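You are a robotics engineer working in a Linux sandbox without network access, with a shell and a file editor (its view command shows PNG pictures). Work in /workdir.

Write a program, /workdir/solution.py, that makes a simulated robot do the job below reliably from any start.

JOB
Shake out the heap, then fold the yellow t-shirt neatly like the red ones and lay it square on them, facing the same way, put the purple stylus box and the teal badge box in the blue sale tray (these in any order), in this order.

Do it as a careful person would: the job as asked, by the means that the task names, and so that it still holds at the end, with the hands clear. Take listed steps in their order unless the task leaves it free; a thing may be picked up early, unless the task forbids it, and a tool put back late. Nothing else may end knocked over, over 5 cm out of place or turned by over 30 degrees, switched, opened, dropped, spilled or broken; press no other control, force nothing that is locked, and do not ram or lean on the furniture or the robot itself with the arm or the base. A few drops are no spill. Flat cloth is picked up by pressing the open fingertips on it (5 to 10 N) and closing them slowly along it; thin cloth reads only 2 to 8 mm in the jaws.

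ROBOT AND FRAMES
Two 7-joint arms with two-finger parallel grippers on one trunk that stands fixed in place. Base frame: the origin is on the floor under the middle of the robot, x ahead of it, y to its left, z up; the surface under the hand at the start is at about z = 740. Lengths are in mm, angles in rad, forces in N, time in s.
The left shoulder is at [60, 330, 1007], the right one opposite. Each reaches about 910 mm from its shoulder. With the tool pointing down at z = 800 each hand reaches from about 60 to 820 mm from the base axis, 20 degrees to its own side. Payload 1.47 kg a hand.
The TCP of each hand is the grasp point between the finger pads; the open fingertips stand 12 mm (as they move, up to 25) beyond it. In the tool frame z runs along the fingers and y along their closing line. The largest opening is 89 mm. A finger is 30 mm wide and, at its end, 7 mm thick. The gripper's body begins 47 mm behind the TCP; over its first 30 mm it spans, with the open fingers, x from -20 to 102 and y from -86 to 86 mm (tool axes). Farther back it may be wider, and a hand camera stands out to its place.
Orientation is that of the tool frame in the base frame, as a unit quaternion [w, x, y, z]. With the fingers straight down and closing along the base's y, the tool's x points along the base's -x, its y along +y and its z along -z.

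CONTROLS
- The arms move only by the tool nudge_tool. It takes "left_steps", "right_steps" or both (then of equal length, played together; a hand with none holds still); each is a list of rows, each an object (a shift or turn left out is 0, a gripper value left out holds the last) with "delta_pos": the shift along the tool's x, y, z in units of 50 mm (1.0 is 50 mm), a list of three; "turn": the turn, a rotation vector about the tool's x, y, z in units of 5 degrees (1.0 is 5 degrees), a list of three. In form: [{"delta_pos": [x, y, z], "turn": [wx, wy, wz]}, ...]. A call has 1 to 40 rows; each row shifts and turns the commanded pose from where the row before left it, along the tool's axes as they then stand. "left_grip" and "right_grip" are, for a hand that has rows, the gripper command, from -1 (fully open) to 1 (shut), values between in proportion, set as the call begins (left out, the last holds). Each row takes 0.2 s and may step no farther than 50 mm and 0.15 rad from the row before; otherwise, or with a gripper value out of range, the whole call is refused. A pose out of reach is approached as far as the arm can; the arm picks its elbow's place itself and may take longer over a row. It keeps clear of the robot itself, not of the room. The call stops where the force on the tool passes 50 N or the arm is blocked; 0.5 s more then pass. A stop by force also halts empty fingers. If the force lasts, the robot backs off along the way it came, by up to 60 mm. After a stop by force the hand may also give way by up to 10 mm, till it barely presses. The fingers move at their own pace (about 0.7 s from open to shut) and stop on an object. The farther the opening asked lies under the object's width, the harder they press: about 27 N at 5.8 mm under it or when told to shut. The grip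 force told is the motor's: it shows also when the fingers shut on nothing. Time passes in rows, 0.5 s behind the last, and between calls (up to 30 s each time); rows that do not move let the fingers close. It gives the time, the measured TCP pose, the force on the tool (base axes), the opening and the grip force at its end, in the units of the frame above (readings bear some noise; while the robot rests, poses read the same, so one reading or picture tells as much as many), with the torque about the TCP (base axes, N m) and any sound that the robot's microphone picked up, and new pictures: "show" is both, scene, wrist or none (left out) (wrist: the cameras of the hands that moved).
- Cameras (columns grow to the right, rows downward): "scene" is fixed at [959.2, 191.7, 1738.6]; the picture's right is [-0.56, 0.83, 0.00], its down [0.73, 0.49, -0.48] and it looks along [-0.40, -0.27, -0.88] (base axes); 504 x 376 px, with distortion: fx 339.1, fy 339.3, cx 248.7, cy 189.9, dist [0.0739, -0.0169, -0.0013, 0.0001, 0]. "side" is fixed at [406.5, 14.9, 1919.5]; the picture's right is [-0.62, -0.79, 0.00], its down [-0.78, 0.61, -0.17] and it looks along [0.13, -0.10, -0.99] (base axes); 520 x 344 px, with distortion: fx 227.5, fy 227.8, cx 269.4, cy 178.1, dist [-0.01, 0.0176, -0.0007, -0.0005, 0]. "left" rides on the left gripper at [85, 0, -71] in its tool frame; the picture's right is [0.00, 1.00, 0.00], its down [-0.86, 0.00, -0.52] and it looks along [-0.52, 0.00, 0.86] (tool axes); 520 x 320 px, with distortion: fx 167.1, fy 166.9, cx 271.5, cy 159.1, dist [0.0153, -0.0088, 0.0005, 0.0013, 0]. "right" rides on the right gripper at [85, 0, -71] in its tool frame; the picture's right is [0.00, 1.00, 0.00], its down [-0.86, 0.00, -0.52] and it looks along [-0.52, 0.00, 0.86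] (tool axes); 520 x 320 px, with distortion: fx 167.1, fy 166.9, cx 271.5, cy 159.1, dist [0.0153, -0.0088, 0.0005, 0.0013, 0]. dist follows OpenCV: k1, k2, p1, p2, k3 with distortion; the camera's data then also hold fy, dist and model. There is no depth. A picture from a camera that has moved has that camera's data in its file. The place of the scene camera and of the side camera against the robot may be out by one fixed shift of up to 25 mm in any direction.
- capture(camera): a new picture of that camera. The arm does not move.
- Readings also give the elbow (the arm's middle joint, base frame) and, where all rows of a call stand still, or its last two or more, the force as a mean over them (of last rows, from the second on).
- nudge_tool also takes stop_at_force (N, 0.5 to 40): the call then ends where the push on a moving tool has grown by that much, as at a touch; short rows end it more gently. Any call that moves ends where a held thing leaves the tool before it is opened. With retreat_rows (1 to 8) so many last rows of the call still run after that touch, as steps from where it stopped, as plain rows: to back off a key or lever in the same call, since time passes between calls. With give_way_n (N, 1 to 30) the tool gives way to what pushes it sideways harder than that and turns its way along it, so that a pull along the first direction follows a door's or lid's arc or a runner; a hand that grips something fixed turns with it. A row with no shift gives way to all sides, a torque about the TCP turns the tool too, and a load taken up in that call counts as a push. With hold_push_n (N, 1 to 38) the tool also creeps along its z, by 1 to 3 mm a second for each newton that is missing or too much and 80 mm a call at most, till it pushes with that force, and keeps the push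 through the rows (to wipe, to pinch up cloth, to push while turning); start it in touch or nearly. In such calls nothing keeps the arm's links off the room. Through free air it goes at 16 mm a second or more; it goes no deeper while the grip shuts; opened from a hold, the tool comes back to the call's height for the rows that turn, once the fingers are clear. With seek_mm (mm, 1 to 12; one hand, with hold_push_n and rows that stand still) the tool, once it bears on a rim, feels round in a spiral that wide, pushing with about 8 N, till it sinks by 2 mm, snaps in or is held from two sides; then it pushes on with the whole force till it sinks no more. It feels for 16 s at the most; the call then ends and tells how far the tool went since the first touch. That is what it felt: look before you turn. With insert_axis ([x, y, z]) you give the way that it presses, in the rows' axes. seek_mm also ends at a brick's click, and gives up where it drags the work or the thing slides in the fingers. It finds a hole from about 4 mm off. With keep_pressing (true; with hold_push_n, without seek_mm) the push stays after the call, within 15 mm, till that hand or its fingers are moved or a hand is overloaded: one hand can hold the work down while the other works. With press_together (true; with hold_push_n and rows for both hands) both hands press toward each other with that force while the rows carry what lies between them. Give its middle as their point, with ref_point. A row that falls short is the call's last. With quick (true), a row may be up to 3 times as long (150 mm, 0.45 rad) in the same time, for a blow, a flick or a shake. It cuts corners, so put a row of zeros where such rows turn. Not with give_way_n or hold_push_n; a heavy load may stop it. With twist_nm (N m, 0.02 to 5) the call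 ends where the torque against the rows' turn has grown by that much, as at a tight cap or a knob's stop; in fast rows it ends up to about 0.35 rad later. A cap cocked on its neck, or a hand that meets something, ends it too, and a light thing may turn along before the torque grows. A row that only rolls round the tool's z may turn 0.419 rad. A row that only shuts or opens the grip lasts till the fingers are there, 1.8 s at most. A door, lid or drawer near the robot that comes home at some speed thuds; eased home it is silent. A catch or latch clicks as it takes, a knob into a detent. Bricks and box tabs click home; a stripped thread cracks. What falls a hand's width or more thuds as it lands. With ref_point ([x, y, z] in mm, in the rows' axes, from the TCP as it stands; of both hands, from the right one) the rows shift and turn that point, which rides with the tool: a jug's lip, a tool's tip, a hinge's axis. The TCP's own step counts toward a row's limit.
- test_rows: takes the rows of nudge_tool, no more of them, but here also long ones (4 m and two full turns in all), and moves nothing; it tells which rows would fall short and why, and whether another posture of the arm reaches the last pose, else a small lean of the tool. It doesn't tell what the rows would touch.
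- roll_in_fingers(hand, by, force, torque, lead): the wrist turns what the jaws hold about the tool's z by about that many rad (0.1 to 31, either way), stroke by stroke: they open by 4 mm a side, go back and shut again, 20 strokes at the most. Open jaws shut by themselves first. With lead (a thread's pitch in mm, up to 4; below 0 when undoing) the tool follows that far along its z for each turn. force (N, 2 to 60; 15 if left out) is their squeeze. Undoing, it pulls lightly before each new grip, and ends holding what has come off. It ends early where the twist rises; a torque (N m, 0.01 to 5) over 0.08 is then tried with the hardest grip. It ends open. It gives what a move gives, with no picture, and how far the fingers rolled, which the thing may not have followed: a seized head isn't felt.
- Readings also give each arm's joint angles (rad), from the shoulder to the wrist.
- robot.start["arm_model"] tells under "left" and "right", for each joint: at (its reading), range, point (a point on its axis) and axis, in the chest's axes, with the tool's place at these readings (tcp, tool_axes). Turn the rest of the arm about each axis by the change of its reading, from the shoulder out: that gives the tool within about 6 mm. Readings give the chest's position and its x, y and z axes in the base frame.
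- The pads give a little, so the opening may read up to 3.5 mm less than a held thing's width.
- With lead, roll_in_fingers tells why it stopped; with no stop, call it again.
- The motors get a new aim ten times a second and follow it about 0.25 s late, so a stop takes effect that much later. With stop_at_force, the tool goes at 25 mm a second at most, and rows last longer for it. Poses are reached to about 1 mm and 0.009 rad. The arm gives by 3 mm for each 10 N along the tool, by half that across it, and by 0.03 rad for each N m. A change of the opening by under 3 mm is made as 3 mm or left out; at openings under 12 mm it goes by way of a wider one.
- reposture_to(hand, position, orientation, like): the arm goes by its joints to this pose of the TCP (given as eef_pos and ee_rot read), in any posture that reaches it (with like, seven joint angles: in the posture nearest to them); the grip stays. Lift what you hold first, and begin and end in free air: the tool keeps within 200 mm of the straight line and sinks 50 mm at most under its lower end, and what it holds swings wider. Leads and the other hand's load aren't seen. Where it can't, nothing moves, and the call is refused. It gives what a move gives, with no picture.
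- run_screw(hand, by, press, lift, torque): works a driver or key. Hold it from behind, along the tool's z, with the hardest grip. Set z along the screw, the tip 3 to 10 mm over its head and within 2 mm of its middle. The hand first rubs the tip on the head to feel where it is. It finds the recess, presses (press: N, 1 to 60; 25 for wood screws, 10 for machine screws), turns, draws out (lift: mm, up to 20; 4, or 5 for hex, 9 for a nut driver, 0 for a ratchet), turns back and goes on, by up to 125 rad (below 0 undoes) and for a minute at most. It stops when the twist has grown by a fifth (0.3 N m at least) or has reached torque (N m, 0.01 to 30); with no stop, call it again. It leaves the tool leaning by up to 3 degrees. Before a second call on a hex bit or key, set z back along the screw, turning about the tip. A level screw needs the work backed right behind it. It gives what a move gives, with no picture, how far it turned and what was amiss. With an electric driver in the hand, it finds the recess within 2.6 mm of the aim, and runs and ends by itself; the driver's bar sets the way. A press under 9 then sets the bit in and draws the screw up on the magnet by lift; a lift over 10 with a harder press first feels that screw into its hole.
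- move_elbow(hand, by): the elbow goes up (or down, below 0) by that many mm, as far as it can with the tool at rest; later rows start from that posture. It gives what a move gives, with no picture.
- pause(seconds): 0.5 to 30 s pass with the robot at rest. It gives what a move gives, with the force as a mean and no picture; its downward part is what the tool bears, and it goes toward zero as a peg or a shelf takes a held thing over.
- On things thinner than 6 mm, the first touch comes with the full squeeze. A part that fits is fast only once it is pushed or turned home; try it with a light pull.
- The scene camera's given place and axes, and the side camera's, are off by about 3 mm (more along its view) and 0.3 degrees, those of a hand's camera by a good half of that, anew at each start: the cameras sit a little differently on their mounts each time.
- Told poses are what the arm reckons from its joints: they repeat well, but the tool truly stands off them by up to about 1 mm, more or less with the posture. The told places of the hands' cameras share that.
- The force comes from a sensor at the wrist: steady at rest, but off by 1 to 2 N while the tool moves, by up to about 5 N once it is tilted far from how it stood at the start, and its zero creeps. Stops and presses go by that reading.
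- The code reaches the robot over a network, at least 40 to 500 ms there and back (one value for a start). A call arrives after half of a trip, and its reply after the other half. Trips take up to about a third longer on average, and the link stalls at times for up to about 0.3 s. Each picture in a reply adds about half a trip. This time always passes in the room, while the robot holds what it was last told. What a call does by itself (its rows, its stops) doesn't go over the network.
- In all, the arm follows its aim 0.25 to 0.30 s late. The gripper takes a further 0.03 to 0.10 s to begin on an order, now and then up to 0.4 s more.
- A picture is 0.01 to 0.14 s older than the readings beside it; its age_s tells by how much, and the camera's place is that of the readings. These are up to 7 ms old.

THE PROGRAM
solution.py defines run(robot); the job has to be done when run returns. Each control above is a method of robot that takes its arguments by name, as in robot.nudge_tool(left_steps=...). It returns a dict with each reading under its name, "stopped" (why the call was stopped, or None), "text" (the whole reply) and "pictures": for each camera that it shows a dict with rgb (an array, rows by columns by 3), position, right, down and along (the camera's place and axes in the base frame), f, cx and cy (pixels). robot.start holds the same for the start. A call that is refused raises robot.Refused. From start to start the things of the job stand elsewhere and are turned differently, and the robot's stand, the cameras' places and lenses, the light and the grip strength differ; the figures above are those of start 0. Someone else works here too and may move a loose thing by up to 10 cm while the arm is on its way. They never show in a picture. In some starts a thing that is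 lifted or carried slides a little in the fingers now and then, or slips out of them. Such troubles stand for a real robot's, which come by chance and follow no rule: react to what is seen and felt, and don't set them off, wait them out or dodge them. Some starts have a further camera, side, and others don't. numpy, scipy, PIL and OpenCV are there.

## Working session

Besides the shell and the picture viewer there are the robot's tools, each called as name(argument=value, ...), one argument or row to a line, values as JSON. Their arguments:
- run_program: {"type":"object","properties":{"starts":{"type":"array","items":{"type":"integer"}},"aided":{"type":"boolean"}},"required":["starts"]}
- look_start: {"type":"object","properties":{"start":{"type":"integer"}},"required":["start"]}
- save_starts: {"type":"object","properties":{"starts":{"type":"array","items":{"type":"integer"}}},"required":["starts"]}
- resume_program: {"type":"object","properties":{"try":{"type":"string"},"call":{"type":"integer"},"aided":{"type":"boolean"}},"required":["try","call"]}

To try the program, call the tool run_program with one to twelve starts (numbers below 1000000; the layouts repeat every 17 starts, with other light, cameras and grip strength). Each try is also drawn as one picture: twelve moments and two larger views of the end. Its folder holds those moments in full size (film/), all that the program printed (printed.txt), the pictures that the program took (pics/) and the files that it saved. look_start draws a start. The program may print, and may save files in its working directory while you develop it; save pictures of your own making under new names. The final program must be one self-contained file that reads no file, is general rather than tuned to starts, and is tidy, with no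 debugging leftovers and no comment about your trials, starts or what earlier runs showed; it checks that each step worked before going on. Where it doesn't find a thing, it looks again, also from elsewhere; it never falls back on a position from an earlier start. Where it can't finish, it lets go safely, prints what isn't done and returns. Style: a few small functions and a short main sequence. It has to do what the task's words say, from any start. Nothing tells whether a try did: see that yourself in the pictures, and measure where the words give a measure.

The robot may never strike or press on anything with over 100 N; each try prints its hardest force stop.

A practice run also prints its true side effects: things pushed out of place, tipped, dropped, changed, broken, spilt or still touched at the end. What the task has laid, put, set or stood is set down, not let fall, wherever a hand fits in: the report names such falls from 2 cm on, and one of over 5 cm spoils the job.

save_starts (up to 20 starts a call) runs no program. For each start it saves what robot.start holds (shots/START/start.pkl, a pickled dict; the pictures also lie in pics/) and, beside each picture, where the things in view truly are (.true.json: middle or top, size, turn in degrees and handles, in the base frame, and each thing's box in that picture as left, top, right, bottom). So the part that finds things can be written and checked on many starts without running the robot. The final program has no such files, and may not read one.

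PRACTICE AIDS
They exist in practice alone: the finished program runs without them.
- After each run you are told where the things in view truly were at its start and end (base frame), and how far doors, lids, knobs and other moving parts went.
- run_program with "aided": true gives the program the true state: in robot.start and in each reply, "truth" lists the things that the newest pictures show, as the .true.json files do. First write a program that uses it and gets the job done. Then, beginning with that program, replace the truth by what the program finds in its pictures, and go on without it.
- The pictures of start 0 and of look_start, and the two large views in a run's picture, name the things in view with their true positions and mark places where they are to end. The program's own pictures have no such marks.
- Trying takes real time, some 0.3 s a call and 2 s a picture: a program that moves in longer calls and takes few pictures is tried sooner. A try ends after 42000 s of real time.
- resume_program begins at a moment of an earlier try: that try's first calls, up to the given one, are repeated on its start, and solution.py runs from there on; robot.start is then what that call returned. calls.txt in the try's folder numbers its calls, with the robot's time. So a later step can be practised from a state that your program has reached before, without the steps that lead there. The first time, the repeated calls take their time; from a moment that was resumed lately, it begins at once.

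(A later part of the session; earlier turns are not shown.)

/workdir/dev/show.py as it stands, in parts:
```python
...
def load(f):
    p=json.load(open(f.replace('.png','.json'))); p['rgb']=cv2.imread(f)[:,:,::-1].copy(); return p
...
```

```bash
cd /workdir && cat src/e_fold.py src/f_boxes.py src/g_main.py
```

```text
# ---------------------------------------------------------------- folding and stacking

def side_of(hand):
    """The side of the cut that lies toward a hand when the collar is toward the robot."""
    return -SIDE[hand]


def fold_side(arms, shirt, far, crease):
    """Folds one side onto the back along a line of the cut: one hand takes the hem's corner, the other the sleeve."""
    near, side, ahead = HANDS[far == "left"], side_of(far), wrap(shirt.angle - 180)
    level = shirt.extreme([side, -2], HEM * side, 45)[1]
    corner = np.array([shirt.flank(side, level + 25, level + 70) - 6, level + 22])
    u, v = shirt.cuff(side)
    sleeve = np.array([min(u - 16, 222), np.clip(v, 330, 362)])
    grips = {far: pinch_pose(far, shirt.at(corner * [side, 1]), ahead), near: tilted(shirt.at(sleeve * [side, 1]), 0.5, ahead + 45 * SIDE[far], 20)}
    fold_over(arms, grips, -side * shirt.axes[0], {far: (2 * (corner[0] - crease) - 26, 9, 36), near: (2 * (sleeve[0] - crease) - 68, 13, 72)})


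def fold_in_half(arms, sight, strip):
    """Folds the hem end over onto the collar end."""
    outline, grips = strip.local(sight.outline), {}
    for hand in HANDS:
        inset = (strip.width / 2 - 30) * SIDE[hand]
        end = np.median(outline[(outline[:, 0] > 0) & (np.abs(outline[:, 1] - inset) < 15), 0])
        grips[hand] = pinch_pose(hand, strip.at(end - 7, inset), strip.angle + 90 * SIDE[hand], 1)
    fold_over(arms, grips, -toward(strip.angle), {hand: (strip.length - 14, 17, 36) for hand in HANDS}, 50)


def squared(sight, length, step):
    """The block that the shirt makes, if it has the size that it should and nothing sticks out."""
    block = Block(sight.outline)
    if abs(block.width - FOLDED_WIDTH) > 22 or abs(block.length - length) > 22 or block.beyond(sight.outline).max() > 18:
        raise Trouble(f"the shirt is not square after {step}")
    return block


def fold(arms, room, shirt):
    """Folds the shirt that lies on its face: both sides, then in half. Gives the block that it then makes."""
    fold_side(arms, shirt, "right", FOLDED_WIDTH / 2)
    shirt = fit_shirt(Frame(look_at_lane(arms, room), shirt.origin, shirt.angle), EDGE[:, 0] < 60)
    if max(shirt.flank(1, level, level + 60) for level in range(10, 380, 60)) > FOLDED_WIDTH / 2 + 30:
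        raise Trouble("the shirt's side did not fold in")
    fold_side(arms, shirt, "left", np.clip(FOLDED_WIDTH - shirt.flank(1, 250, 420), 94, 114))
    sight = look_at_lane(arms, room, 8)
    fold_in_half(arms, sight, squared(sight, NAPE[1], "folding its sides"))
    return squared(look_at_lane(arms, room, 12), FOLDED_LENGTH, "folding it in half")


def stack(arms, pack, pile):
    """Lifts the folded shirt by its far edge and rolls it down onto the pile, toward the robot, which turns it face up."""
    inset, edge = pack.width / 2 - 28, pack.length / 2

    def station(block, ahead, height):
        return {hand: tilted(block.at(ahead, inset * SIDE[hand]), height, block.angle - 90, 20 * (hand == "left")) for hand in HANDS}

    pinch(arms, station(pack, edge - 7, 1), 50)
    start, hang = pile.length / 2 + 7, FOLDED_LENGTH
    top = PILE_HEIGHT + hang + 40
    carry(arms, [station(pack, edge - 60, 125), station(pack, edge - 150, hang + 20), station(pack, edge - 150, top)]
          + [station(pile, start, top)] * 3, [220, 250, 250, 300, 300, 300])
    carry(arms, [station(pile, start - hang * back, PILE_HEIGHT + hang * up) for back, up in ((0.0, 1.0), (0.36, 0.70), (0.68, 0.35), (0.86, 0.07))],
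          [120, 170, 170, 130])
    sweep_off(arms, {hand: -34 * toward(pile.angle) for hand in HANDS})


def check_stack(arms, room, pile):
    arms.move({"left": [arms.shifted("left", dz=60), room.aside("left")]})
    sight = Sight([look_down(arms, "right", pile.middle - [90, 0], 440)], pile.middle, 600, PILE_HEIGHT + 12)
    pack = squared(sight, FOLDED_LENGTH, "laying it on the pile")
    if np.abs(pile.local(pack.middle)).max() > 20 or abs(pack.angle - pile.angle) > 8 or sight.ink.sum() < 400:
        raise Trouble("the shirt does not lie square and face up on the pile")


def put_shirt_away(arms):
    room = Room(find_pile(arms), find_tray(arms))
    for tries_left in (2, 1, 0):
        shirt = shake_out(arms, room)
        try:
            pack = fold(arms, room, shirt)
            pile = find_pile(arms, [room.pile.middle - [90, 0]])
            stack(arms, pack, pile)
            break
        except Trouble:
            lay_down(arms, room)
            if not tries_left:
                raise
    check_stack(arms, room, pile)


# ---------------------------------------------------------------- boxes

def locate_box(arms, name, guesses=()):
    return search(arms, "left", [*guesses, *half_of_table("left")], 400, lambda picture: find_box(picture, name), name)


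def box_grip(name, middle, angle, tray):
    """The heading and span of a grip across the box, or along it where a finger would come too near the tray."""
    _, length, width, _ = BOXES[name]
    fingers = [middle + side * (width / 2 + 25) * toward(angle + 90) + end * 15 * toward(angle) for side in (-1, 1) for end in (-1, 1)]
    heading, span = (angle, width) if tray.beyond(fingers).min() > 8 else (angle + 90, length)
    return heading_for("left", middle, heading), span


def touch_down(arms, hand, at, force=4):
    """Lowers a hand from above a pose till it meets something. Gives the fingertips' height there."""
    arms.attempt({hand: at}, 25, stop_at_force=force)
    return arms.tip(hand)[2] - TABLE


def pick_box(arms, name, middle, angle, tray):
    """Takes a box from above. Gives the jaws' span on it."""
    heading, span = box_grip(name, middle, angle, tray)
    found = find_box(photograph(arms, {"left": pose(middle, 110, heading)})[0], name)
    if found is None or distance(found[0], middle) > 40:
        raise Trouble(f"the {name} is no longer where it was")
    middle, angle = found
    heading, span = box_grip(name, middle, angle, tray)
    arms.move({"left": [pose(middle, 70, heading), pose(middle, 48, heading)]}, [400, 150], min(span + 28, JAWS))
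    if touch_down(arms, "left", pose(middle, 13, heading)) > 17:
        raise Trouble(f"a finger met something beside the {name}")
    arms.move({"left": [arms.pose["left"]] * 3 + [pose(middle, 45, heading), pose(middle, 78, heading)]}, [100, 100, 100, 120, 200], span - 5)
    check_box(arms, name, span)
    return span


def check_box(arms, name, span):
    if abs(arms.width("left") - span) > 4.4 or arms.reply["left_grasp_force"] < 5:
        raise Trouble(f"the {name} is not in the hand")


def place_box(arms, name, span, tray, side):
    """Sets the box down in one half of the tray, with its long side along the tray's axis."""
    slot = tray.at(0, 33 * side)
    heading = heading_for("left", slot, tray.angle + (90 if span == BOXES[name][1] else 0))
    arms.move({"left": [pose(slot, 78, heading), pose(slot, 56, heading)]}, [250, 120])
    check_box(arms, name, span)
    if touch_down(arms, "left", pose(slot, 12, heading), 3) > 36:
        raise Trouble(f"the {name} met something above the tray's floor")
    arms.move({"left": [arms.pose["left"]] * 2 + [pose(slot, 60, heading), pose(slot, 120, heading)]}, [100, 100, 120, 400], span + 10)


def put_aside(arms, tray):
    """Frees the left hand; a box that it holds is set down on the table beside the tray."""
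    heading = arms.pose["left"][3]
    if arms.width("left") > 15 and arms.reply["left_grasp_force"] > 5:
        spot = [450, tray.middle[1] - 220]
        arms.attempt({"left": [pose(arms.pose["left"], 90, heading), pose(spot, 90, heading), pose(spot, 45, heading)]}, 200)
        touch_down(arms, "left", pose(spot, 2, heading), 3)
    arms.attempt({"left": [arms.pose["left"]] * 2 + [pose(arms.pose["left"], 130, heading)]}, [100, 100, 200], min(arms.width("left") + 12, JAWS))


def sell_box(arms, name, side):
    """Puts a box in the tray and looks whether it is there; if not, it starts again from where the box is now."""
    guesses = []
    for tries_left in range(5, -1, -1):
        tray = find_tray(arms, guesses)
        middle, angle = locate_box(arms, name, guesses)
        if tray.beyond(middle) < -25:
            return
        if tries_left:
            try:
                place_box(arms, name, pick_box(arms, name, middle, angle, tray), tray, side)
                guesses = [tray.middle - [90, 0]]
            except Trouble:
                put_aside(arms, tray)
    raise Trouble("it did not stay in the hand or in the tray")


# ---------------------------------------------------------------- the job

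def clear_hands(arms):
    arms.attempt({hand: [arms.pose[hand]] * 2 + [arms.shifted(hand, dz=max(0, TABLE + 250 - arms.pose[hand][2]))] for hand in HANDS}, [100, 100, 300], JAWS)


def run(robot):
    arms = Arms(robot)
    steps = [("shaking out, folding and stacking the yellow t-shirt", put_shirt_away, ())]
    steps += [(f"putting the {name} in the tray", sell_box, (name, side)) for name, side in zip(BOXES, (-1, 1))]
    for title, step, details in steps:
        try:
            step(arms, *details)
        except (Trouble, robot.Refused) as trouble:
            print(f"Not done: {title} ({trouble})")
            clear_hands(arms)
```

```bash
cd /workdir && cat dev/lg.sh dev/logger.py dev/x5.py; B=1 W=420 dev/lg.sh runs/013* | tail -40
```

```text
#!/bin/bash
python3 - "$@" <<'P'
import sys,re,os
for d in sys.argv[1:]:
    print('==',d); last=None
    for l in open(d+'/log.txt'):
        l=l.rstrip()
        if l.startswith('      {'):
            t=eval(l); k=(str(t.get('own_corners')).replace(' ',''),str(t.get('neck')).replace(' ',''),t.get('lies_open'),t.get('top_z'))
            if k!=last and not os.environ.get('Q'): print('       ',*k)
            last=k
        elif re.search('find_block|find_tray|locate_box|_box|photograph<search',l) and not os.environ.get('B'): pass
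        elif os.environ.get('S') and re.match(r'\d+ \S+ (release|photograph|pinch<\w+ r[4-9])|>> pinch',l) and 'STOP' not in l: pass
        else: print(re.sub(r'^(\d+) \d\d:\d\d',r'\1',re.sub(r' real=\d+','',l))[:int(os.environ.get('W',200))])
P


import time as _time, sys as _sys, traceback as _tb
class _Logged:
    def __init__(s, robot):
        s._r = robot; s.start = robot.start; s.Refused = robot.Refused; s.n = 0; s.truth = {}; s.note(robot.start)
    def note(s, r):
        for t in r.get("truth", []) or []:
            if isinstance(t, dict) and not ("red" in t.get("name", "") and t["centre"][2] < 760): s.truth[t["name"]] = t
    def __getattr__(s, name):
        f = getattr(s._r, name)
        def call(**k):
            import inspect
            t0 = _time.time(); r = f(**k); s.n += 1; s.note(r)
            who = "<".join([q.function for q in inspect.stack(0)[1:12] if q.function not in ("play", "move", "attempt", "run", "<module>") and q.function[0] not in "<_"][:2])
            if "left_eef_pos" in r:
                rows = len(k.get("left_steps") or k.get("right_steps") or [])
                line = f"{s.n} {_time.strftime('%H:%M')} {who} r{rows} t={r['time_s']} real={_time.time()-t0:.0f} " + " ".join(
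                    f"{h[0].upper()}{np.round(r[h+'_eef_pos']).astype(int).tolist()} F{np.round(r[h+'_wrist_force']).astype(int).tolist()} w{r[h+'_width']}".replace(", ", ",") for h in HANDS if name != "nudge_tool" or h + "_steps" in k) + (f" STOP {r['stopped'][:110]}" if r["stopped"] else "")
                for word in ("thud", "short", "sound", "hear"):
                    if word in r.get("text", ""): i = r["text"].index(word); line += " | " + r["text"][max(0, i - 60):i + 80].replace("\n", " ")
                _say(line)
            for t in r.get("truth", []) or []:
                if isinstance(t, dict) and "yellow" in t.get("name", ""): _say("      " + str({a: b for a, b in t.items() if a not in ("name", "box")}).replace(".0,", ",").replace(".0]", "]").replace(", ", ","))
            return r
        return call
def _say(*a):
    open("log.txt", "a").write(" ".join(map(str, a)) + "\n")
def _blk(b): return f"block {np.round(b.middle)} {b.angle:.1f} {b.length:.0f}x{b.width:.0f}"
def _sh(s): return f"shirt {np.round(s.at([0, 0]))} {s.angle:.1f} score {s.matches(EDGE, NORMALS).mean():.2f} flat {lies_flat(s)} print {s.shows_print()} cuffs {np.round(s.cuff(-1))} {np.round(s.cuff(1))}"
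def _fmt(v):
    n = type(v).__name__
    if n == "Block": return _blk(v)
    if n == "Frame": return _sh(v)
    if n == "Sight": return f"sight {np.round(v.middle)} area {v.area/1000:.0f} hidden {v.hidden:.0f} ink {v.ink.sum()}"
    if n in ("Arms", "Room", "function"): return ""
    if isinstance(v, dict): return "{" + " ".join(f"{k}:{_fmt(x)}" for k, x in v.items()) + "}"
    if isinstance(v, (list, tuple)): return "(" + " ".join(_fmt(x) for x in v) + ")"
    if isinstance(v, (np.ndarray, float)): return str(np.round(v).astype(int).tolist()).replace(" ", "")
    return str(v)
def _trace(*names, args=True):
    for _n in names:
        def _w(*a, _f=globals()[_n], _n=_n, **k):
            if args: _say(">>", _n, *[_fmt(x) for x in a if type(x).__name__ != "Sight"])
            try: r = _f(*a, **k)
            except Exception as e: _say("!!", _n, repr(e)); raise
            if r is not None: _say("<<", _n, _fmt(r))
            return r
        globals()[_n] = _w

MOST_MOVES = 9
_trace("trail", "spread", "lay_from_hem", "turn_hem", "lay_down", "fold_side", "fold_in_half", "stack", "check_stack", "pick_box", "place_box", "put_aside", "pinch")
_trace("find_shirt", "find_hem", "find_pile", "find_tray", "locate_box", "shake_out", "fit_shirt", args=False)
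def squared(sight, length, step):
    block = Block(sight.outline); _say("squared", step, _blk(block), "out", round(block.beyond(sight.outline).max()))
    if abs(block.width - FOLDED_WIDTH) > 60 or abs(block.length - length) > 60: raise SystemExit("bad fold")
    return block
_lay_down = lay_down
def lay_down(arms, room):
    _say("TROUBLE", repr(_sys.exc_info()[1]))
    if any(q.name in ("fold", "stack") for q in _tb.extract_tb(_sys.exc_info()[2])): _lay_down(arms, room); raise SystemExit("back end")
    return _lay_down(arms, room)
_run = run
def run(robot):
    try: _run(_Logged(robot))
    except SystemExit as e: _say("EXIT", e)
    except Exception: _say(_tb.format_exc())
_check_stack = check_stack
def check_stack(arms, room, pile):
    try: _check_stack(arms, room, pile)
    finally:
        try:
            photograph(arms, {"right": pose(pile.middle + [0, 250], 50, 90, -12)}); photograph(arms, {"right": pose(pile.middle + [235, 40], 50, 0, -5)}); arms.move({"right": arms.shifted("right", dz=200)})
        except Trouble as e: _say("side view", e)
_put = put_shirt_away
def put_shirt_away(arms):
    resumed = arms.robot.start["time_s"] > 1
    try: _put(arms)
    except Trouble as e:
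        if not resumed: raise
        _say("TROUBLE", e)
    if resumed: raise SystemExit("shirt done")
        [[811,172,742],[799,-149,768],[442,-165,751],[457,198,741]] [341,7,742] 0.91 778
9 carry<fold_over r5 t=95.7 L[456,-56,783] F[0,0,1] w6.1 R[775,-47,776] F[0,0,1] w2.7
        [[811,172,742],[798,-48,768],[442,-42,753],[457,198,741]] [339,11,742] 0.73 778
10 sweep_off<fold_over r7 t=98.5 L[456,27,872] F[0,0,0] w36.5 R[773,-7,865] F[0,0,0] w35.7
        [[813,170,742],[805,-35,757],[439,-1,759],[457,198,741]] [338,11,742] 0.73 784
11 photograph<look_at_lane r5 t=101.0 L[519,158,1149] F[0,0,0] w88.9 R[518,-103,1148] F[0,0,0] w88.9
<< fit_shirt shirt [804.  -3.] 177.8 score 0.39 flat False print False cuffs [219. 313.] [100. 284.]
>> fold_side  shirt [804.  -3.] 177.8 score 0.39 flat False print False cuffs [219. 313.] [100. 284.] left 112
>> pinch  {left:[796,163,743,-2,14] right:[488,218,745,43,20]} 44
12 pinch<fold_over r7 t=104.0 L[791,163,768] F[0,0,3] w43.7 R[482,214,770] F[-1,0,5] w43.7
        [[815,169,742],[805,-35,757],[439,-1,759],[459,196,741]] [339,11,742] 0.73 783
13 pinch<fold_over r2 t=107.2 L[790,163,780] F[0,0,0] w3.0 R[481,213,780] F[0,0,0] w4.9
        [[816,164,752],[807,-13,757],[442,7,760],[457,191,741]] [343,18,742] 0.71 784
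14 carry<fold_over r5 t=109.0 L[786,85,776] F[0,0,0] w3.0 R[476,99,781] F[0,0,1] w4.9
        [[813,85,749],[806,-12,757],[442,6,760],[456,91,747]] [341,16,742] 0.55 784
15 sweep_off<fold_over r7 t=111.2 L[783,44,866] F[0,0,0] w36.1 R[473,16,870] F[0,0,0] w36.1
        [[809,61,764],[806,-12,757],[442,-1,763],[452,59,760]] [340,14,742] 0.54 779
16 photograph<look_at_lane r5 t=112.9 L[520,157,1150] F[0,1,0] w88.5 R[518,-103,1148] F[0,1,0] w88.9
        [[809,61,764],[806,-12,757],[442,-1,763],[452,59,760]] [340,14,742] 0.54 780
squared folding its sides block [575.  23.] -0.4 460x205 out 10
>> fold_in_half  block [575.  23.] -0.4 460x205
>> pinch  {left:[807,88,747,132,-26] right:[808,-47,747,-149,-26]} 50
17 pinch<fold_over r11 t=116.2 L[800,96,771] F[0,0,2] w49.8 R[799,-51,772] F[0,0,4] w50.2
        [[807,61,760],[806,-12,756],[442,-1,763],[452,59,760]] [340,14,742] 0.54 780
18 pinch<fold_over r2 t=122.8 L[800,96,782] F[0,-1,0] w4.2 R[799,-52,782] F[0,1,0] w6.5
        [[817,66,766],[816,-28,763],[451,0,763],[461,62,760]] [349,16,742] 0.53 779
19 carry<fold_over r16 t=128.4 L[354,97,787] F[0,-1,1] w4.2 R[353,-51,785] F[0,1,2] w6.5
        [[369,68,774],[373,-28,766],[434,-1,762],[441,61,761]] [337,18,742] 0.26 779
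20 sweep_off<fold_over r5 t=131.4 L[313,98,877] F[0,0,0] w36.1 R[312,-50,875] F[0,0,0] w35.7
        [[291,73,742],[284,-20,741],[435,0,762],[442,62,760]] [337,19,742] 0.31 776
21 photograph<look_at_lane r10 t=134.6 L[448,131,1081] F[0,0,0] w88.9 R[431,-78,1063] F[0,0,0] w88.9 | row 6 (row 6: joint 1, 6 at its end (1 is at the shoulder); short by 25.0 mm and 0.244 rad) left joints allow a turn about the tool's z of:
22 photograph<look_at_lane r4 t=135.5 R[432,-79,1064] F[-1,0,0] w88.9 | row 1 (row 1: joint 1, 6 at its end (1 is at the shoulder); short by 31.0 mm and 0.227 rad) right joints allow a turn about the tool's z of:
23 photograph<look_at_lane r3 t=136.7 L[519,156,1148] F[0,-1,0] w88.9
24 photograph<look_at_lane r4 t=137.5 L[519,156,1148] F[0,0,0] w88.9 R[432,-81,1064] F[0,0,0] w88.9 | row 1 (row 1: joint 1, 6 at its end (1 is at the shoulder); short by 31.0 mm and 0.209 rad) left joints allow a turn about the tool's z of:
TROUBLE Trouble('an arm was held up: it fell short')
>> lay_down
25 lay_down<lay_down r3 t=139.0 R[433,-81,1064] F[0,0,0] w60.0
26 lay_down<lay_down r3 t=140.6 L[519,156,1148] F[0,0,0] w60.0
<< lay_down True
EXIT back end
```

```bash
cd /workdir && cat dev/be.py dev/plan.py; ls runs runs/013*/ runs/013*/pics; nproc; free -g
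```

```text
import sys,re; sys.path[:0]=['/workdir/dev']; from plan import *
def row(d):
    log=open(d+'/log.txt').read(); px,py=map(float,re.findall(r'find_pile block \[ *(\S+) +(\S+)\]',log)[-1]); y=float(re.findall(r'shake_out shirt \[ *\S+ +(\S+?)\]',log)[-1])
    F=sorted(os.path.basename(f) for f in glob.glob(d+'/pics/*_right.png')); both=[f for f in F if os.path.exists(d+'/pics/'+f.replace('right','left'))]; after=[f for f in F if f>both[-1]]
    ims=[planview(d+'/pics/'+f.replace('right','left'),(px+110,y),570,6,1.5) for f in both[-4:]]
    side=[f for f in after if load(d+'/pics/'+f)['along'][2]>-0.9]; top=[f for f in after if f not in side]
    ims.append(planview(d+'/pics/'+top[-1],(px,py),330,55,330/380))
    for f in side: ims.append(cv2.resize(load(d+'/pics/'+f)['rgb'][::-1,::-1][0:190,155:345].copy(),None,fx=2,fy=2,interpolation=cv2.INTER_CUBIC))
    return ims
if __name__=='__main__':
    R=[row(glob.glob('/workdir/runs/'+d+'*')[0]) for d in sys.argv[1:]]; n=4 if max(map(len,R))>5 else 5
    sheet([im for r in R for im in r+[r[0]*0]*(-len(r)%n)],n,'/workdir/view/a.png')
import sys; sys.path[:0]=['/workdir/dev','/workdir/sim']; from run import *
G=program(); globals().update({k:v for k,v in G.items() if k[0]!='_'})
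def planview(f,mid=(510,20),size=600,h=6,step=1.0):
    P=[load(q) for q in(f,f.replace('left','right')) if os.path.exists(q)] if 'left' in f else [load(f)]
    pl=Plan(mid,size,h,step); V=[]
    for p in P: p['covered']=hand_mask(p,89); V.append(pl.view(p))
    im=V[0][0] if len(V)==1 else np.where((V[0][1]&((pl.y>np.mean([p['position'][1] for p in P]))|~V[1][1]))[...,None],V[0][0],V[1][0])
    im=np.ascontiguousarray(im[::-1,::-1]); n=im.shape[0]
    for v in range(-1000,1100,50):
        r=n-1-int((v-pl.origin[0])/step); c=n-1-int((v-pl.origin[1])/step)
        if 0<=r<n: cv2.line(im,(0,r),(8,r),(0,255,255)); cv2.putText(im,str(v),(10,r+3),0,0.3,(0,255,255))
        if 0<=c<n: cv2.line(im,(c,n),(c,n-8),(0,255,255)); cv2.putText(im,str(v),(c-10,n-10),0,0.3,(0,255,255))
    return lab(im,f.split('/')[-3]+' '+os.path.basename(f)[:3])
if __name__=='__main__':
    cols=int(sys.argv[1]); mid=eval(sys.argv[2]); size=int(sys.argv[3]); step=float(sys.argv[4])
    sheet([planview(f,mid,size,step=step) for f in sys.argv[5:]],cols,'/workdir/view/a.png')
runs:
002_start1
003_start2
003_start5
003_start7
004_start1
004_start3
005_start1
006_start1
007_start1
008_start0
008_start11
008_start16
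008_start5
009_start1
010_start10
010_start4
011_start10
012_start19
013_start19

runs/013_start19/:
calls.txt
film
film.png
log.txt
pics
printed.txt
solution.py

runs/013_start19/pics:
037_left.json
037_left.png
037_right.json
037_right.png
041_right.json
041_right.png
042_left.json
042_left.png
044_left.json
044_left.png
045_left.json
045_left.png
045_right.json
045_right.png
052_left.json
052_left.png
052_right.json
052_right.png
059_left.json
059_left.png
059_right.json
059_right.png
066_left.json
066_left.png
066_right.json
066_right.png
069_left.json
069_left.png
069_right.json
069_right.png
2
               total        used        free      shared  buff/cache   available
Mem:               3           0           3           0           0           3
Swap:              0           0           0
```

```bash
cd /workdir && export OMP_NUM_THREADS=1 OPENBLAS_NUM_THREADS=1; python3 dev/plan.py 2 540,20 620 1.0 runs/013_start19/pics/045_left.png runs/013_start19/pics/052_left.png runs/013_start19/pics/059_left.png runs/013_start19/pics/069_left.png; tail -8 runs/013_start19/calls.txt | cut -c1-600; ls sim dev; python3 -c "
import pickle; s=pickle.load(open('shots/2/start.pkl','rb')); import pprint; pprint.pprint(s['arm_model'],width=200)"
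```

```text
45 128.4 s nudge_tool
46 131.4 s nudge_tool
47 134.6 s nudge_tool
48 135.5 s nudge_tool
49 136.7 s nudge_tool
50 137.5 s nudge_tool
51 139.0 s nudge_tool
52 140.6 s nudge_tool
dev:
base0.py
be.py
dry.py
e1.py
e2.py
e3.py
e4.py
ed.py
fake.py
geo.py
kin.py
lg.sh
lib3.py
logger.py
looks.py
ov.py
ov2.py
ov3.py
plan.py
rec.py
show.py
t.py
t2.py
v1.py
v2.py
v3.py
v4.py
v5.py
v6.py
v7.py
vis0.py
x1.py
x2.py
x3.py
x4.py
x5.py

sim:
cloth.py
heaps
jit.py
mkheaps.py
run.py
showpol.py
t1.py
t2.py
t3.py
t4.py
t5.py
t6.py
t7.py
t8.py
world.py
{'left': {'at': [1.46171, -0.61069, -0.87197, 2.16752, -0.46199, 1.41546, -2.37435],
          'axis': [[0.0, 0.0, -1.0], [0.994, 0.1089, 0.0], [0.0625, -0.57, -0.8193], [0.5712, 0.6936, -0.439], [-0.7121, 0.6847, 0.1553], [0.6933, 0.7207, 0.0014], [-0.0005, -0.0015, 1.0]],
          'point': [[60.0, 330.0, 0.0], [60.0, 330.0, 0.0], [41.7, 497.0, 240.0], [84.7, 473.9, 259.4], [360.2, 256.7, 274.8], [360.2, 256.7, 274.8], [415.0, 204.2, 177.7]],
          'range': [[-3.05433, 3.05433], [-2.02458, 2.05949], [-3.05433, 3.05433], [-0.05236, 3.15905], [-3.05433, 3.05433], [-1.65806, 3.10669], [-3.05433, 3.05433]],
          'slides': [False, False, False, False, False, False, False],
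          'tcp': [415.1, 204.4, 27.9],
          'tool_axes': [[-1.0, -0.0012, -0.0005], [-0.0012, 1.0, 0.0015], [0.0005, 0.0015, -1.0]]},
 'right': {'at': [0.99431, -0.33004, -0.31974, 2.0553, -0.10297, 1.40185, -2.43281],
           'axis': [[0.0, 0.0, 1.0], [-0.8384, 0.545, 0.0], [-0.1767, -0.2718, 0.946], [-0.6339, 0.7667, 0.1019], [0.7486, 0.6413, -0.1684], [-0.6505, 0.7595, 0.0006], [-0.0006, 0.0002, -1.0]],
           'point': [[60.0, -330.0, 0.0], [60.0, -330.0, 0.0], [8.2, -409.6, 277.2], [47.8, -379.1, 293.3], [319.2, -157.1, 311.6], [319.2, -157.1, 311.6], [376.9, -107.6, 214.6]],
           'range': [[-3.05433, 3.05433], [-2.02458, 2.05949], [-3.05433, 3.05433], [-0.05236, 3.15905], [-3.05433, 3.05433], [-1.65806, 3.10669], [-3.05433, 3.05433]],
           'slides': [False, False, False, False, False, False, False],
           'tcp': [376.8, -107.6, 64.8],
           'tool_axes': [[-1.0, 0.0004, 0.0006], [0.0004, 1.0, 0.0003], [-0.0006, 0.0002, -1.0]]}}
```

View /workdir/view/a.png

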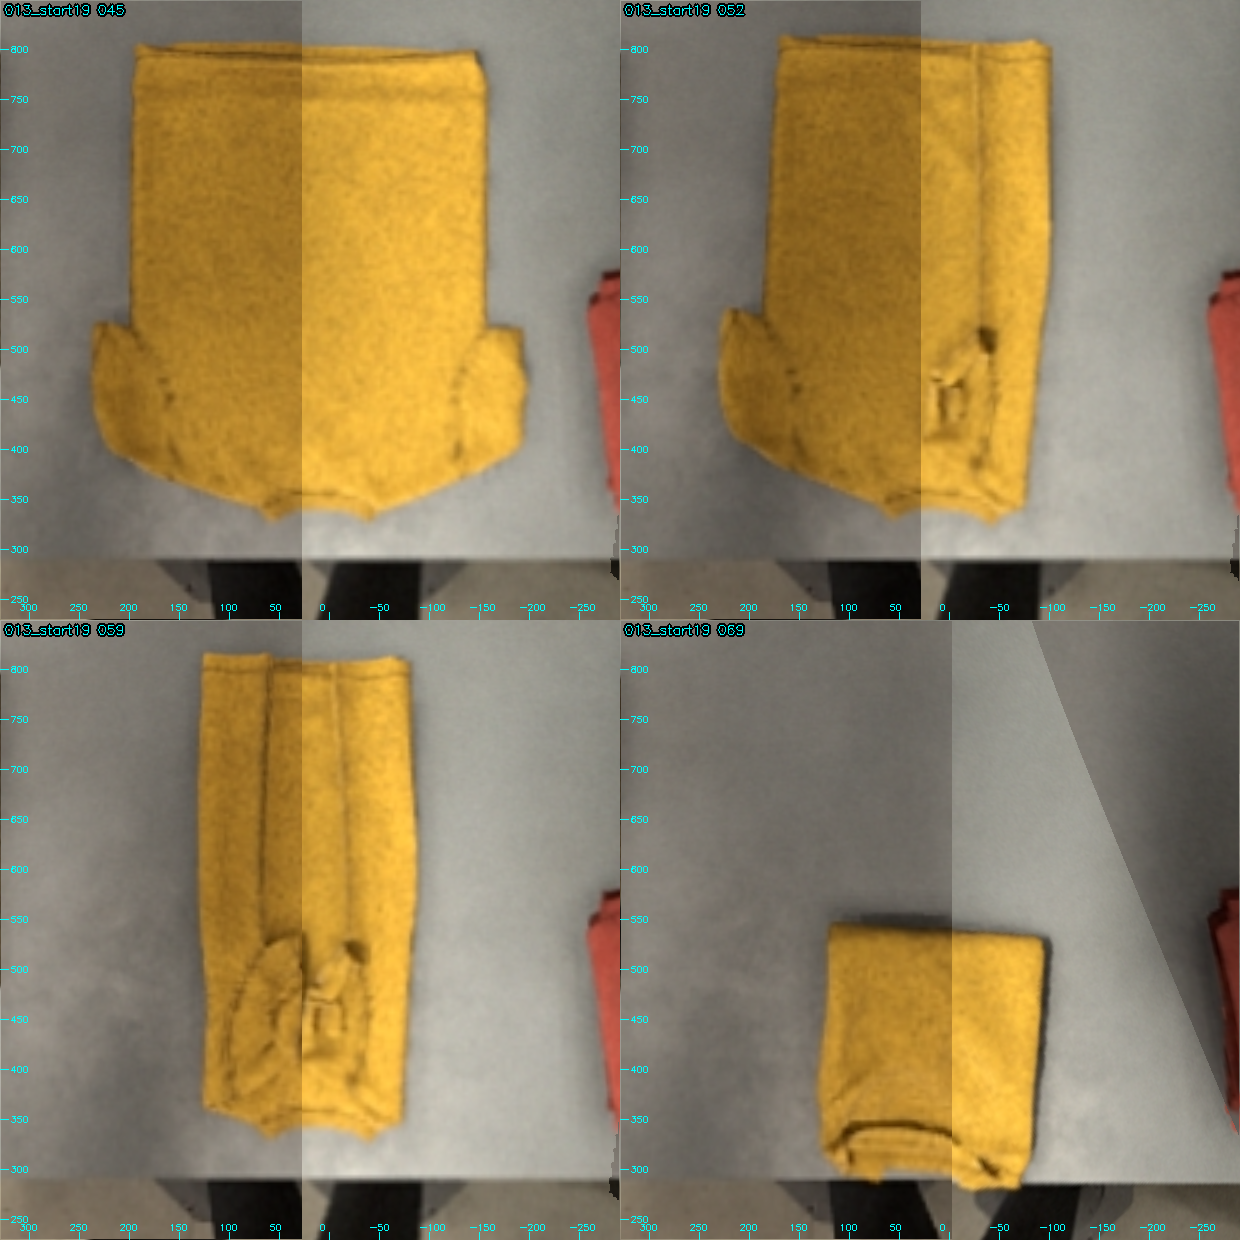

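```bash
cd /workdir && W=250 dev/lg.sh runs/011* | sed -n '/folding its sides/,$p'; W=250 dev/lg.sh runs/012* | sed -n '/folding its sides/,/check_stack/p';  W=250 dev/lg.sh runs/010_start10 | sed -n '/folding its sides/,/folding it in half/p'; grep -n "fold_over(arms, grips, -toward" runs/01[0-3]*/solution.py
```

```text
squared folding its sides block [514.  26.] -1.3 467x208 out 10
>> fold_in_half  block [514.  26.] -1.3 467x208
>> pinch  {left:[742,87,744,101,-14] right:[745,-46,745,-113,-16]} 50
17 pinch<fold_over r9 t=181.9 L[741,93,770] F[0,0,2] w50.0 R[742,-52,770] F[0,0,3] w50.0
        [[743,53,754],[743,0,755],[377,-10,758],[375,87,749]] [277,22,742] 0.55 790
18 pinch<fold_over r2 t=184.9 L[740,93,781] F[0,0,0] w4.0 R[741,-53,781] F[0,0,0] w3.2
        [[751,57,777],[765,-16,771],[396,-8,758],[395,89,749]] [296,25,742] 0.54 790
19 carry<fold_over r17 t=189.2 L[284,104,786] F[0,0,0] w4.0 R[285,-44,786] F[0,0,0] w3.2
        [[291,67,784],[285,-5,782],[373,-6,757],[365,90,748]] [276,20,742] 0.26 785
20 sweep_off<fold_over r5 t=191.7 L[242,105,876] F[0,0,0] w35.9 R[244,-43,876] F[0,0,0] w36.5
        [[249,65,742],[247,-6,742],[375,-5,757],[366,90,749]] [276,19,742] 0.29 778
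21 photograph<look_at_lane r8 t=194.9 L[461,156,1149] F[0,0,0] w88.7 R[460,-105,1149] F[0,0,0] w88.3
squared folding it in half block [374.  35.] 1.5 235x211 out 11
22 photograph<look_down r5 t=196.9 R[273,-370,1074] F[0,0,0] w88.3
<< find_pile block [ 398. -368.] -0.8 216x197
>> stack  block [374.  35.] 1.5 235x211 block [ 398. -368.] -0.8 216x197
>> pinch  {left:[483,108,745,-88,20] right:[487,-39,741,-88,0]} 50
23 pinch<stack r8 t=199.6 L[484,116,773] F[-1,1,7] w50.4 R[486,-37,771] F[-2,-1,11] w50.7
        [[250,65,742],[251,-6,742],[377,-5,757],[368,90,749]] [278,19,742] 0.28 776
24 pinch<stack r2 t=201.1 L[483,116,781] F[0,-1,1] w6.8 R[485,-39,778] F[0,1,1] w6.8
        [[270,70,742],[270,-3,742],[393,-3,758],[386,92,749]] [295,22,742] 0.27 778
25 carry<stack r19 t=205.6 L[504,-287,1077] F[0,-1,0] w6.8 R[507,-448,1075] F[0,1,0] w6.8
        [[490,-327,831],[486,-434,826],[498,-421,931],[512,-316,916]] [494,-377,838] 0.09 1073
26 carry<stack r13 t=209.1 L[310,-288,827] F[0,0,1] w6.8 R[310,-445,823] F[0,1,3] w6.8
        [[496,-317,788],[483,-436,786],[410,-417,812],[434,-302,798]] [514,-378,783] 0.27 822
27 sweep_off<stack r5 t=211.6 L[268,-287,916] F[0,0,0] w35.5 R[268,-445,911] F[0,0,0] w35.5
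        [[495,-317,787],[484,-437,787],[398,-416,810],[429,-304,800]] [504,-382,783] 0.29 821
>> check_stack   block [ 398. -368.] -0.8 216x197
28 check_stack<check_stack r10 t=215.2 L[400,499,1095] F[0,0,0] w35.5
29 photograph<look_down r7 t=217.3 R[273,-369,1075] F[0,0,0] w88.3
squared laying it on the pile block [ 387. -370.] 0.0 234x217 out 8
30 photograph<check_stack r8 t=220.6 R[397,-126,960] F[0,0,0] w88.3
31 photograph<check_stack r4 t=222.2 R[397,-126,784] F[0,0,0] w88.3
32 photograph<check_stack r7 t=225.4 R[637,-337,788] F[0,0,0] w88.3
33 check_stack<put_shirt_away r2 t=227.4 R[635,-339,986] F[0,0,0] w88.3
EXIT shirt done
squared folding its sides block [574.  25.] 0.4 462x211 out 10
>> fold_in_half  block [574.  25.] 0.4 462x211
>> pinch  {left:[805,100,745,163,-20] right:[807,-45,747,-159,-26]} 50
37 pinch<fold_over r12 t=103.4 L[797,105,772] F[0,0,1] w49.8 R[798,-53,772] F[-1,0,6] w50.9
        [[807,76,750],[810,-18,754],[446,-23,753],[448,67,761]] [338,11,742] 0.55 787
38 pinch<fold_over r2 t=105.4 L[796,105,782] F[0,-2,0] w4.9 R[796,-51,779] F[0,3,0] w6.8
        [[810,89,758],[813,-32,758],[451,-25,753],[456,66,761]] [344,11,742] 0.54 787
39 carry<fold_over r17 t=109.4 L[344,101,788] F[0,-2,0] w4.9 R[345,-54,786] F[0,3,1] w6.8
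        [[358,86,766],[364,-35,765],[430,-26,754],[426,62,760]] [328,14,741] 0.25 784
40 sweep_off<fold_over r5 t=111.2 L[302,100,878] F[0,0,0] w36.1 R[303,-55,876] F[0,0,0] w35.7
        [[267,94,741],[326,-22,772],[417,-32,754],[421,56,759]] [319,17,742] 0.28 788
41 photograph<look_at_lane r11 t=114.1 L[519,156,1151] F[0,0,0] w88.9 R[520,-105,1148] F[0,0,0] w88.9
squared folding it in half block [410.  14.] -4.8 207x207 out 48
42 photograph<look_down r5 t=116.8 R[328,-369,1078] F[0,0,1] w88.9
<< find_pile block [ 455. -365.] 3.6 211x191
>> stack  block [410.  14.] -4.8 207x207 block [ 455. -365.] 3.6 211x191
>> pinch  {left:[511,74,745,-95,20] right:[499,-69,741,-95,0]} 50
43 pinch<stack r8 t=119.1 L[512,83,774] F[0,0,4] w50.2 R[500,-71,771] F[-2,0,11] w50.9
        [[268,95,740],[329,-21,771],[419,-31,753],[423,56,759]] [321,17,742] 0.28 791
44 pinch<stack r2 t=121.0 L[512,84,783] F[0,-1,0] w7.6 R[499,-72,778] F[0,2,2] w6.8
        [[289,94,742],[350,-23,770],[435,-33,754],[444,55,761]] [340,14,742] 0.25 789
45 carry<stack r19 t=125.5 L[554,-276,1076] F[0,-1,-1] w7.6 R[566,-435,1078] F[0,2,0] w6.8
        [[545,-310,826],[536,-417,813],[563,-400,963],[540,-340,962]] [591,-364,862] 0.09 1084
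46 carry<stack r13 t=128.7 L[362,-293,828] F[0,0,3] w7.6 R[368,-449,826] F[0,1,2] w6.8
        [[551,-281,789],[538,-416,784],[433,-402,795],[427,-340,786]] [539,-367,804] 0.25 829
47 sweep_off<stack r5 t=131.0 L[319,-297,916] F[0,0,0] w35.7 R[326,-450,915] F[0,0,0] w36.1
        [[551,-281,789],[538,-416,784],[433,-402,795],[428,-340,786]] [537,-366,805] 0.28 827
>> check_stack   block [ 455. -365.] 3.6 211x191
squared folding its sides block [515.  11.] -1.0 459x201 out 12
>> fold_in_half  block [515.  11.] -1.0 459x201
>> pinch  {left:[739,70,745,100,-16] right:[742,-55,745,-99,-20]} 50
57 pinch<fold_over r9 t=171.1 L[738,79,770] F[0,0,3] w50.0 R[740,-65,770] F[0,0,2] w50.0
        [[739,39,755],[743,-14,755],[373,-20,756],[368,89,753]] [283,-8,742] 0.52 778
58 pinch<fold_over r2 t=173.6 L[738,78,780] F[0,0,0] w4.0 R[740,-66,781] F[0,0,0] w3.2
        [[741,41,775],[756,-23,771],[394,-19,756],[390,90,754]] [304,-7,742] 0.51 779
59 carry<fold_over r14 t=177.1 L[340,85,785] F[0,0,1] w4.0 R[341,-58,787] F[0,0,1] w3.2
        [[337,51,782],[335,-20,772],[377,-15,753],[370,90,748]] [290,-10,742] 0.27 785
60 fold_over<fold_in_half r5 t=179.0 L[298,86,875] F[0,0,0] w35.9 R[300,-57,877] F[0,0,0] w35.9
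        [[304,57,747],[321,-11,748],[378,-15,754],[369,91,749]] [290,-11,742] 0.27 781
61 photograph<look_at_lane r8 t=181.4 L[461,156,1148] F[0,0,0] w88.7 R[461,-105,1150] F[0,0,0] w88.7
squared folding it in half block [409.  19.] 2.2 232x204 out 12
runs/013_start19/solution.py:829:    fold_over(arms, grips, -toward(strip.angle), {hand: (strip.length - 14, 17, 36) for hand in HANDS}, 50)
```

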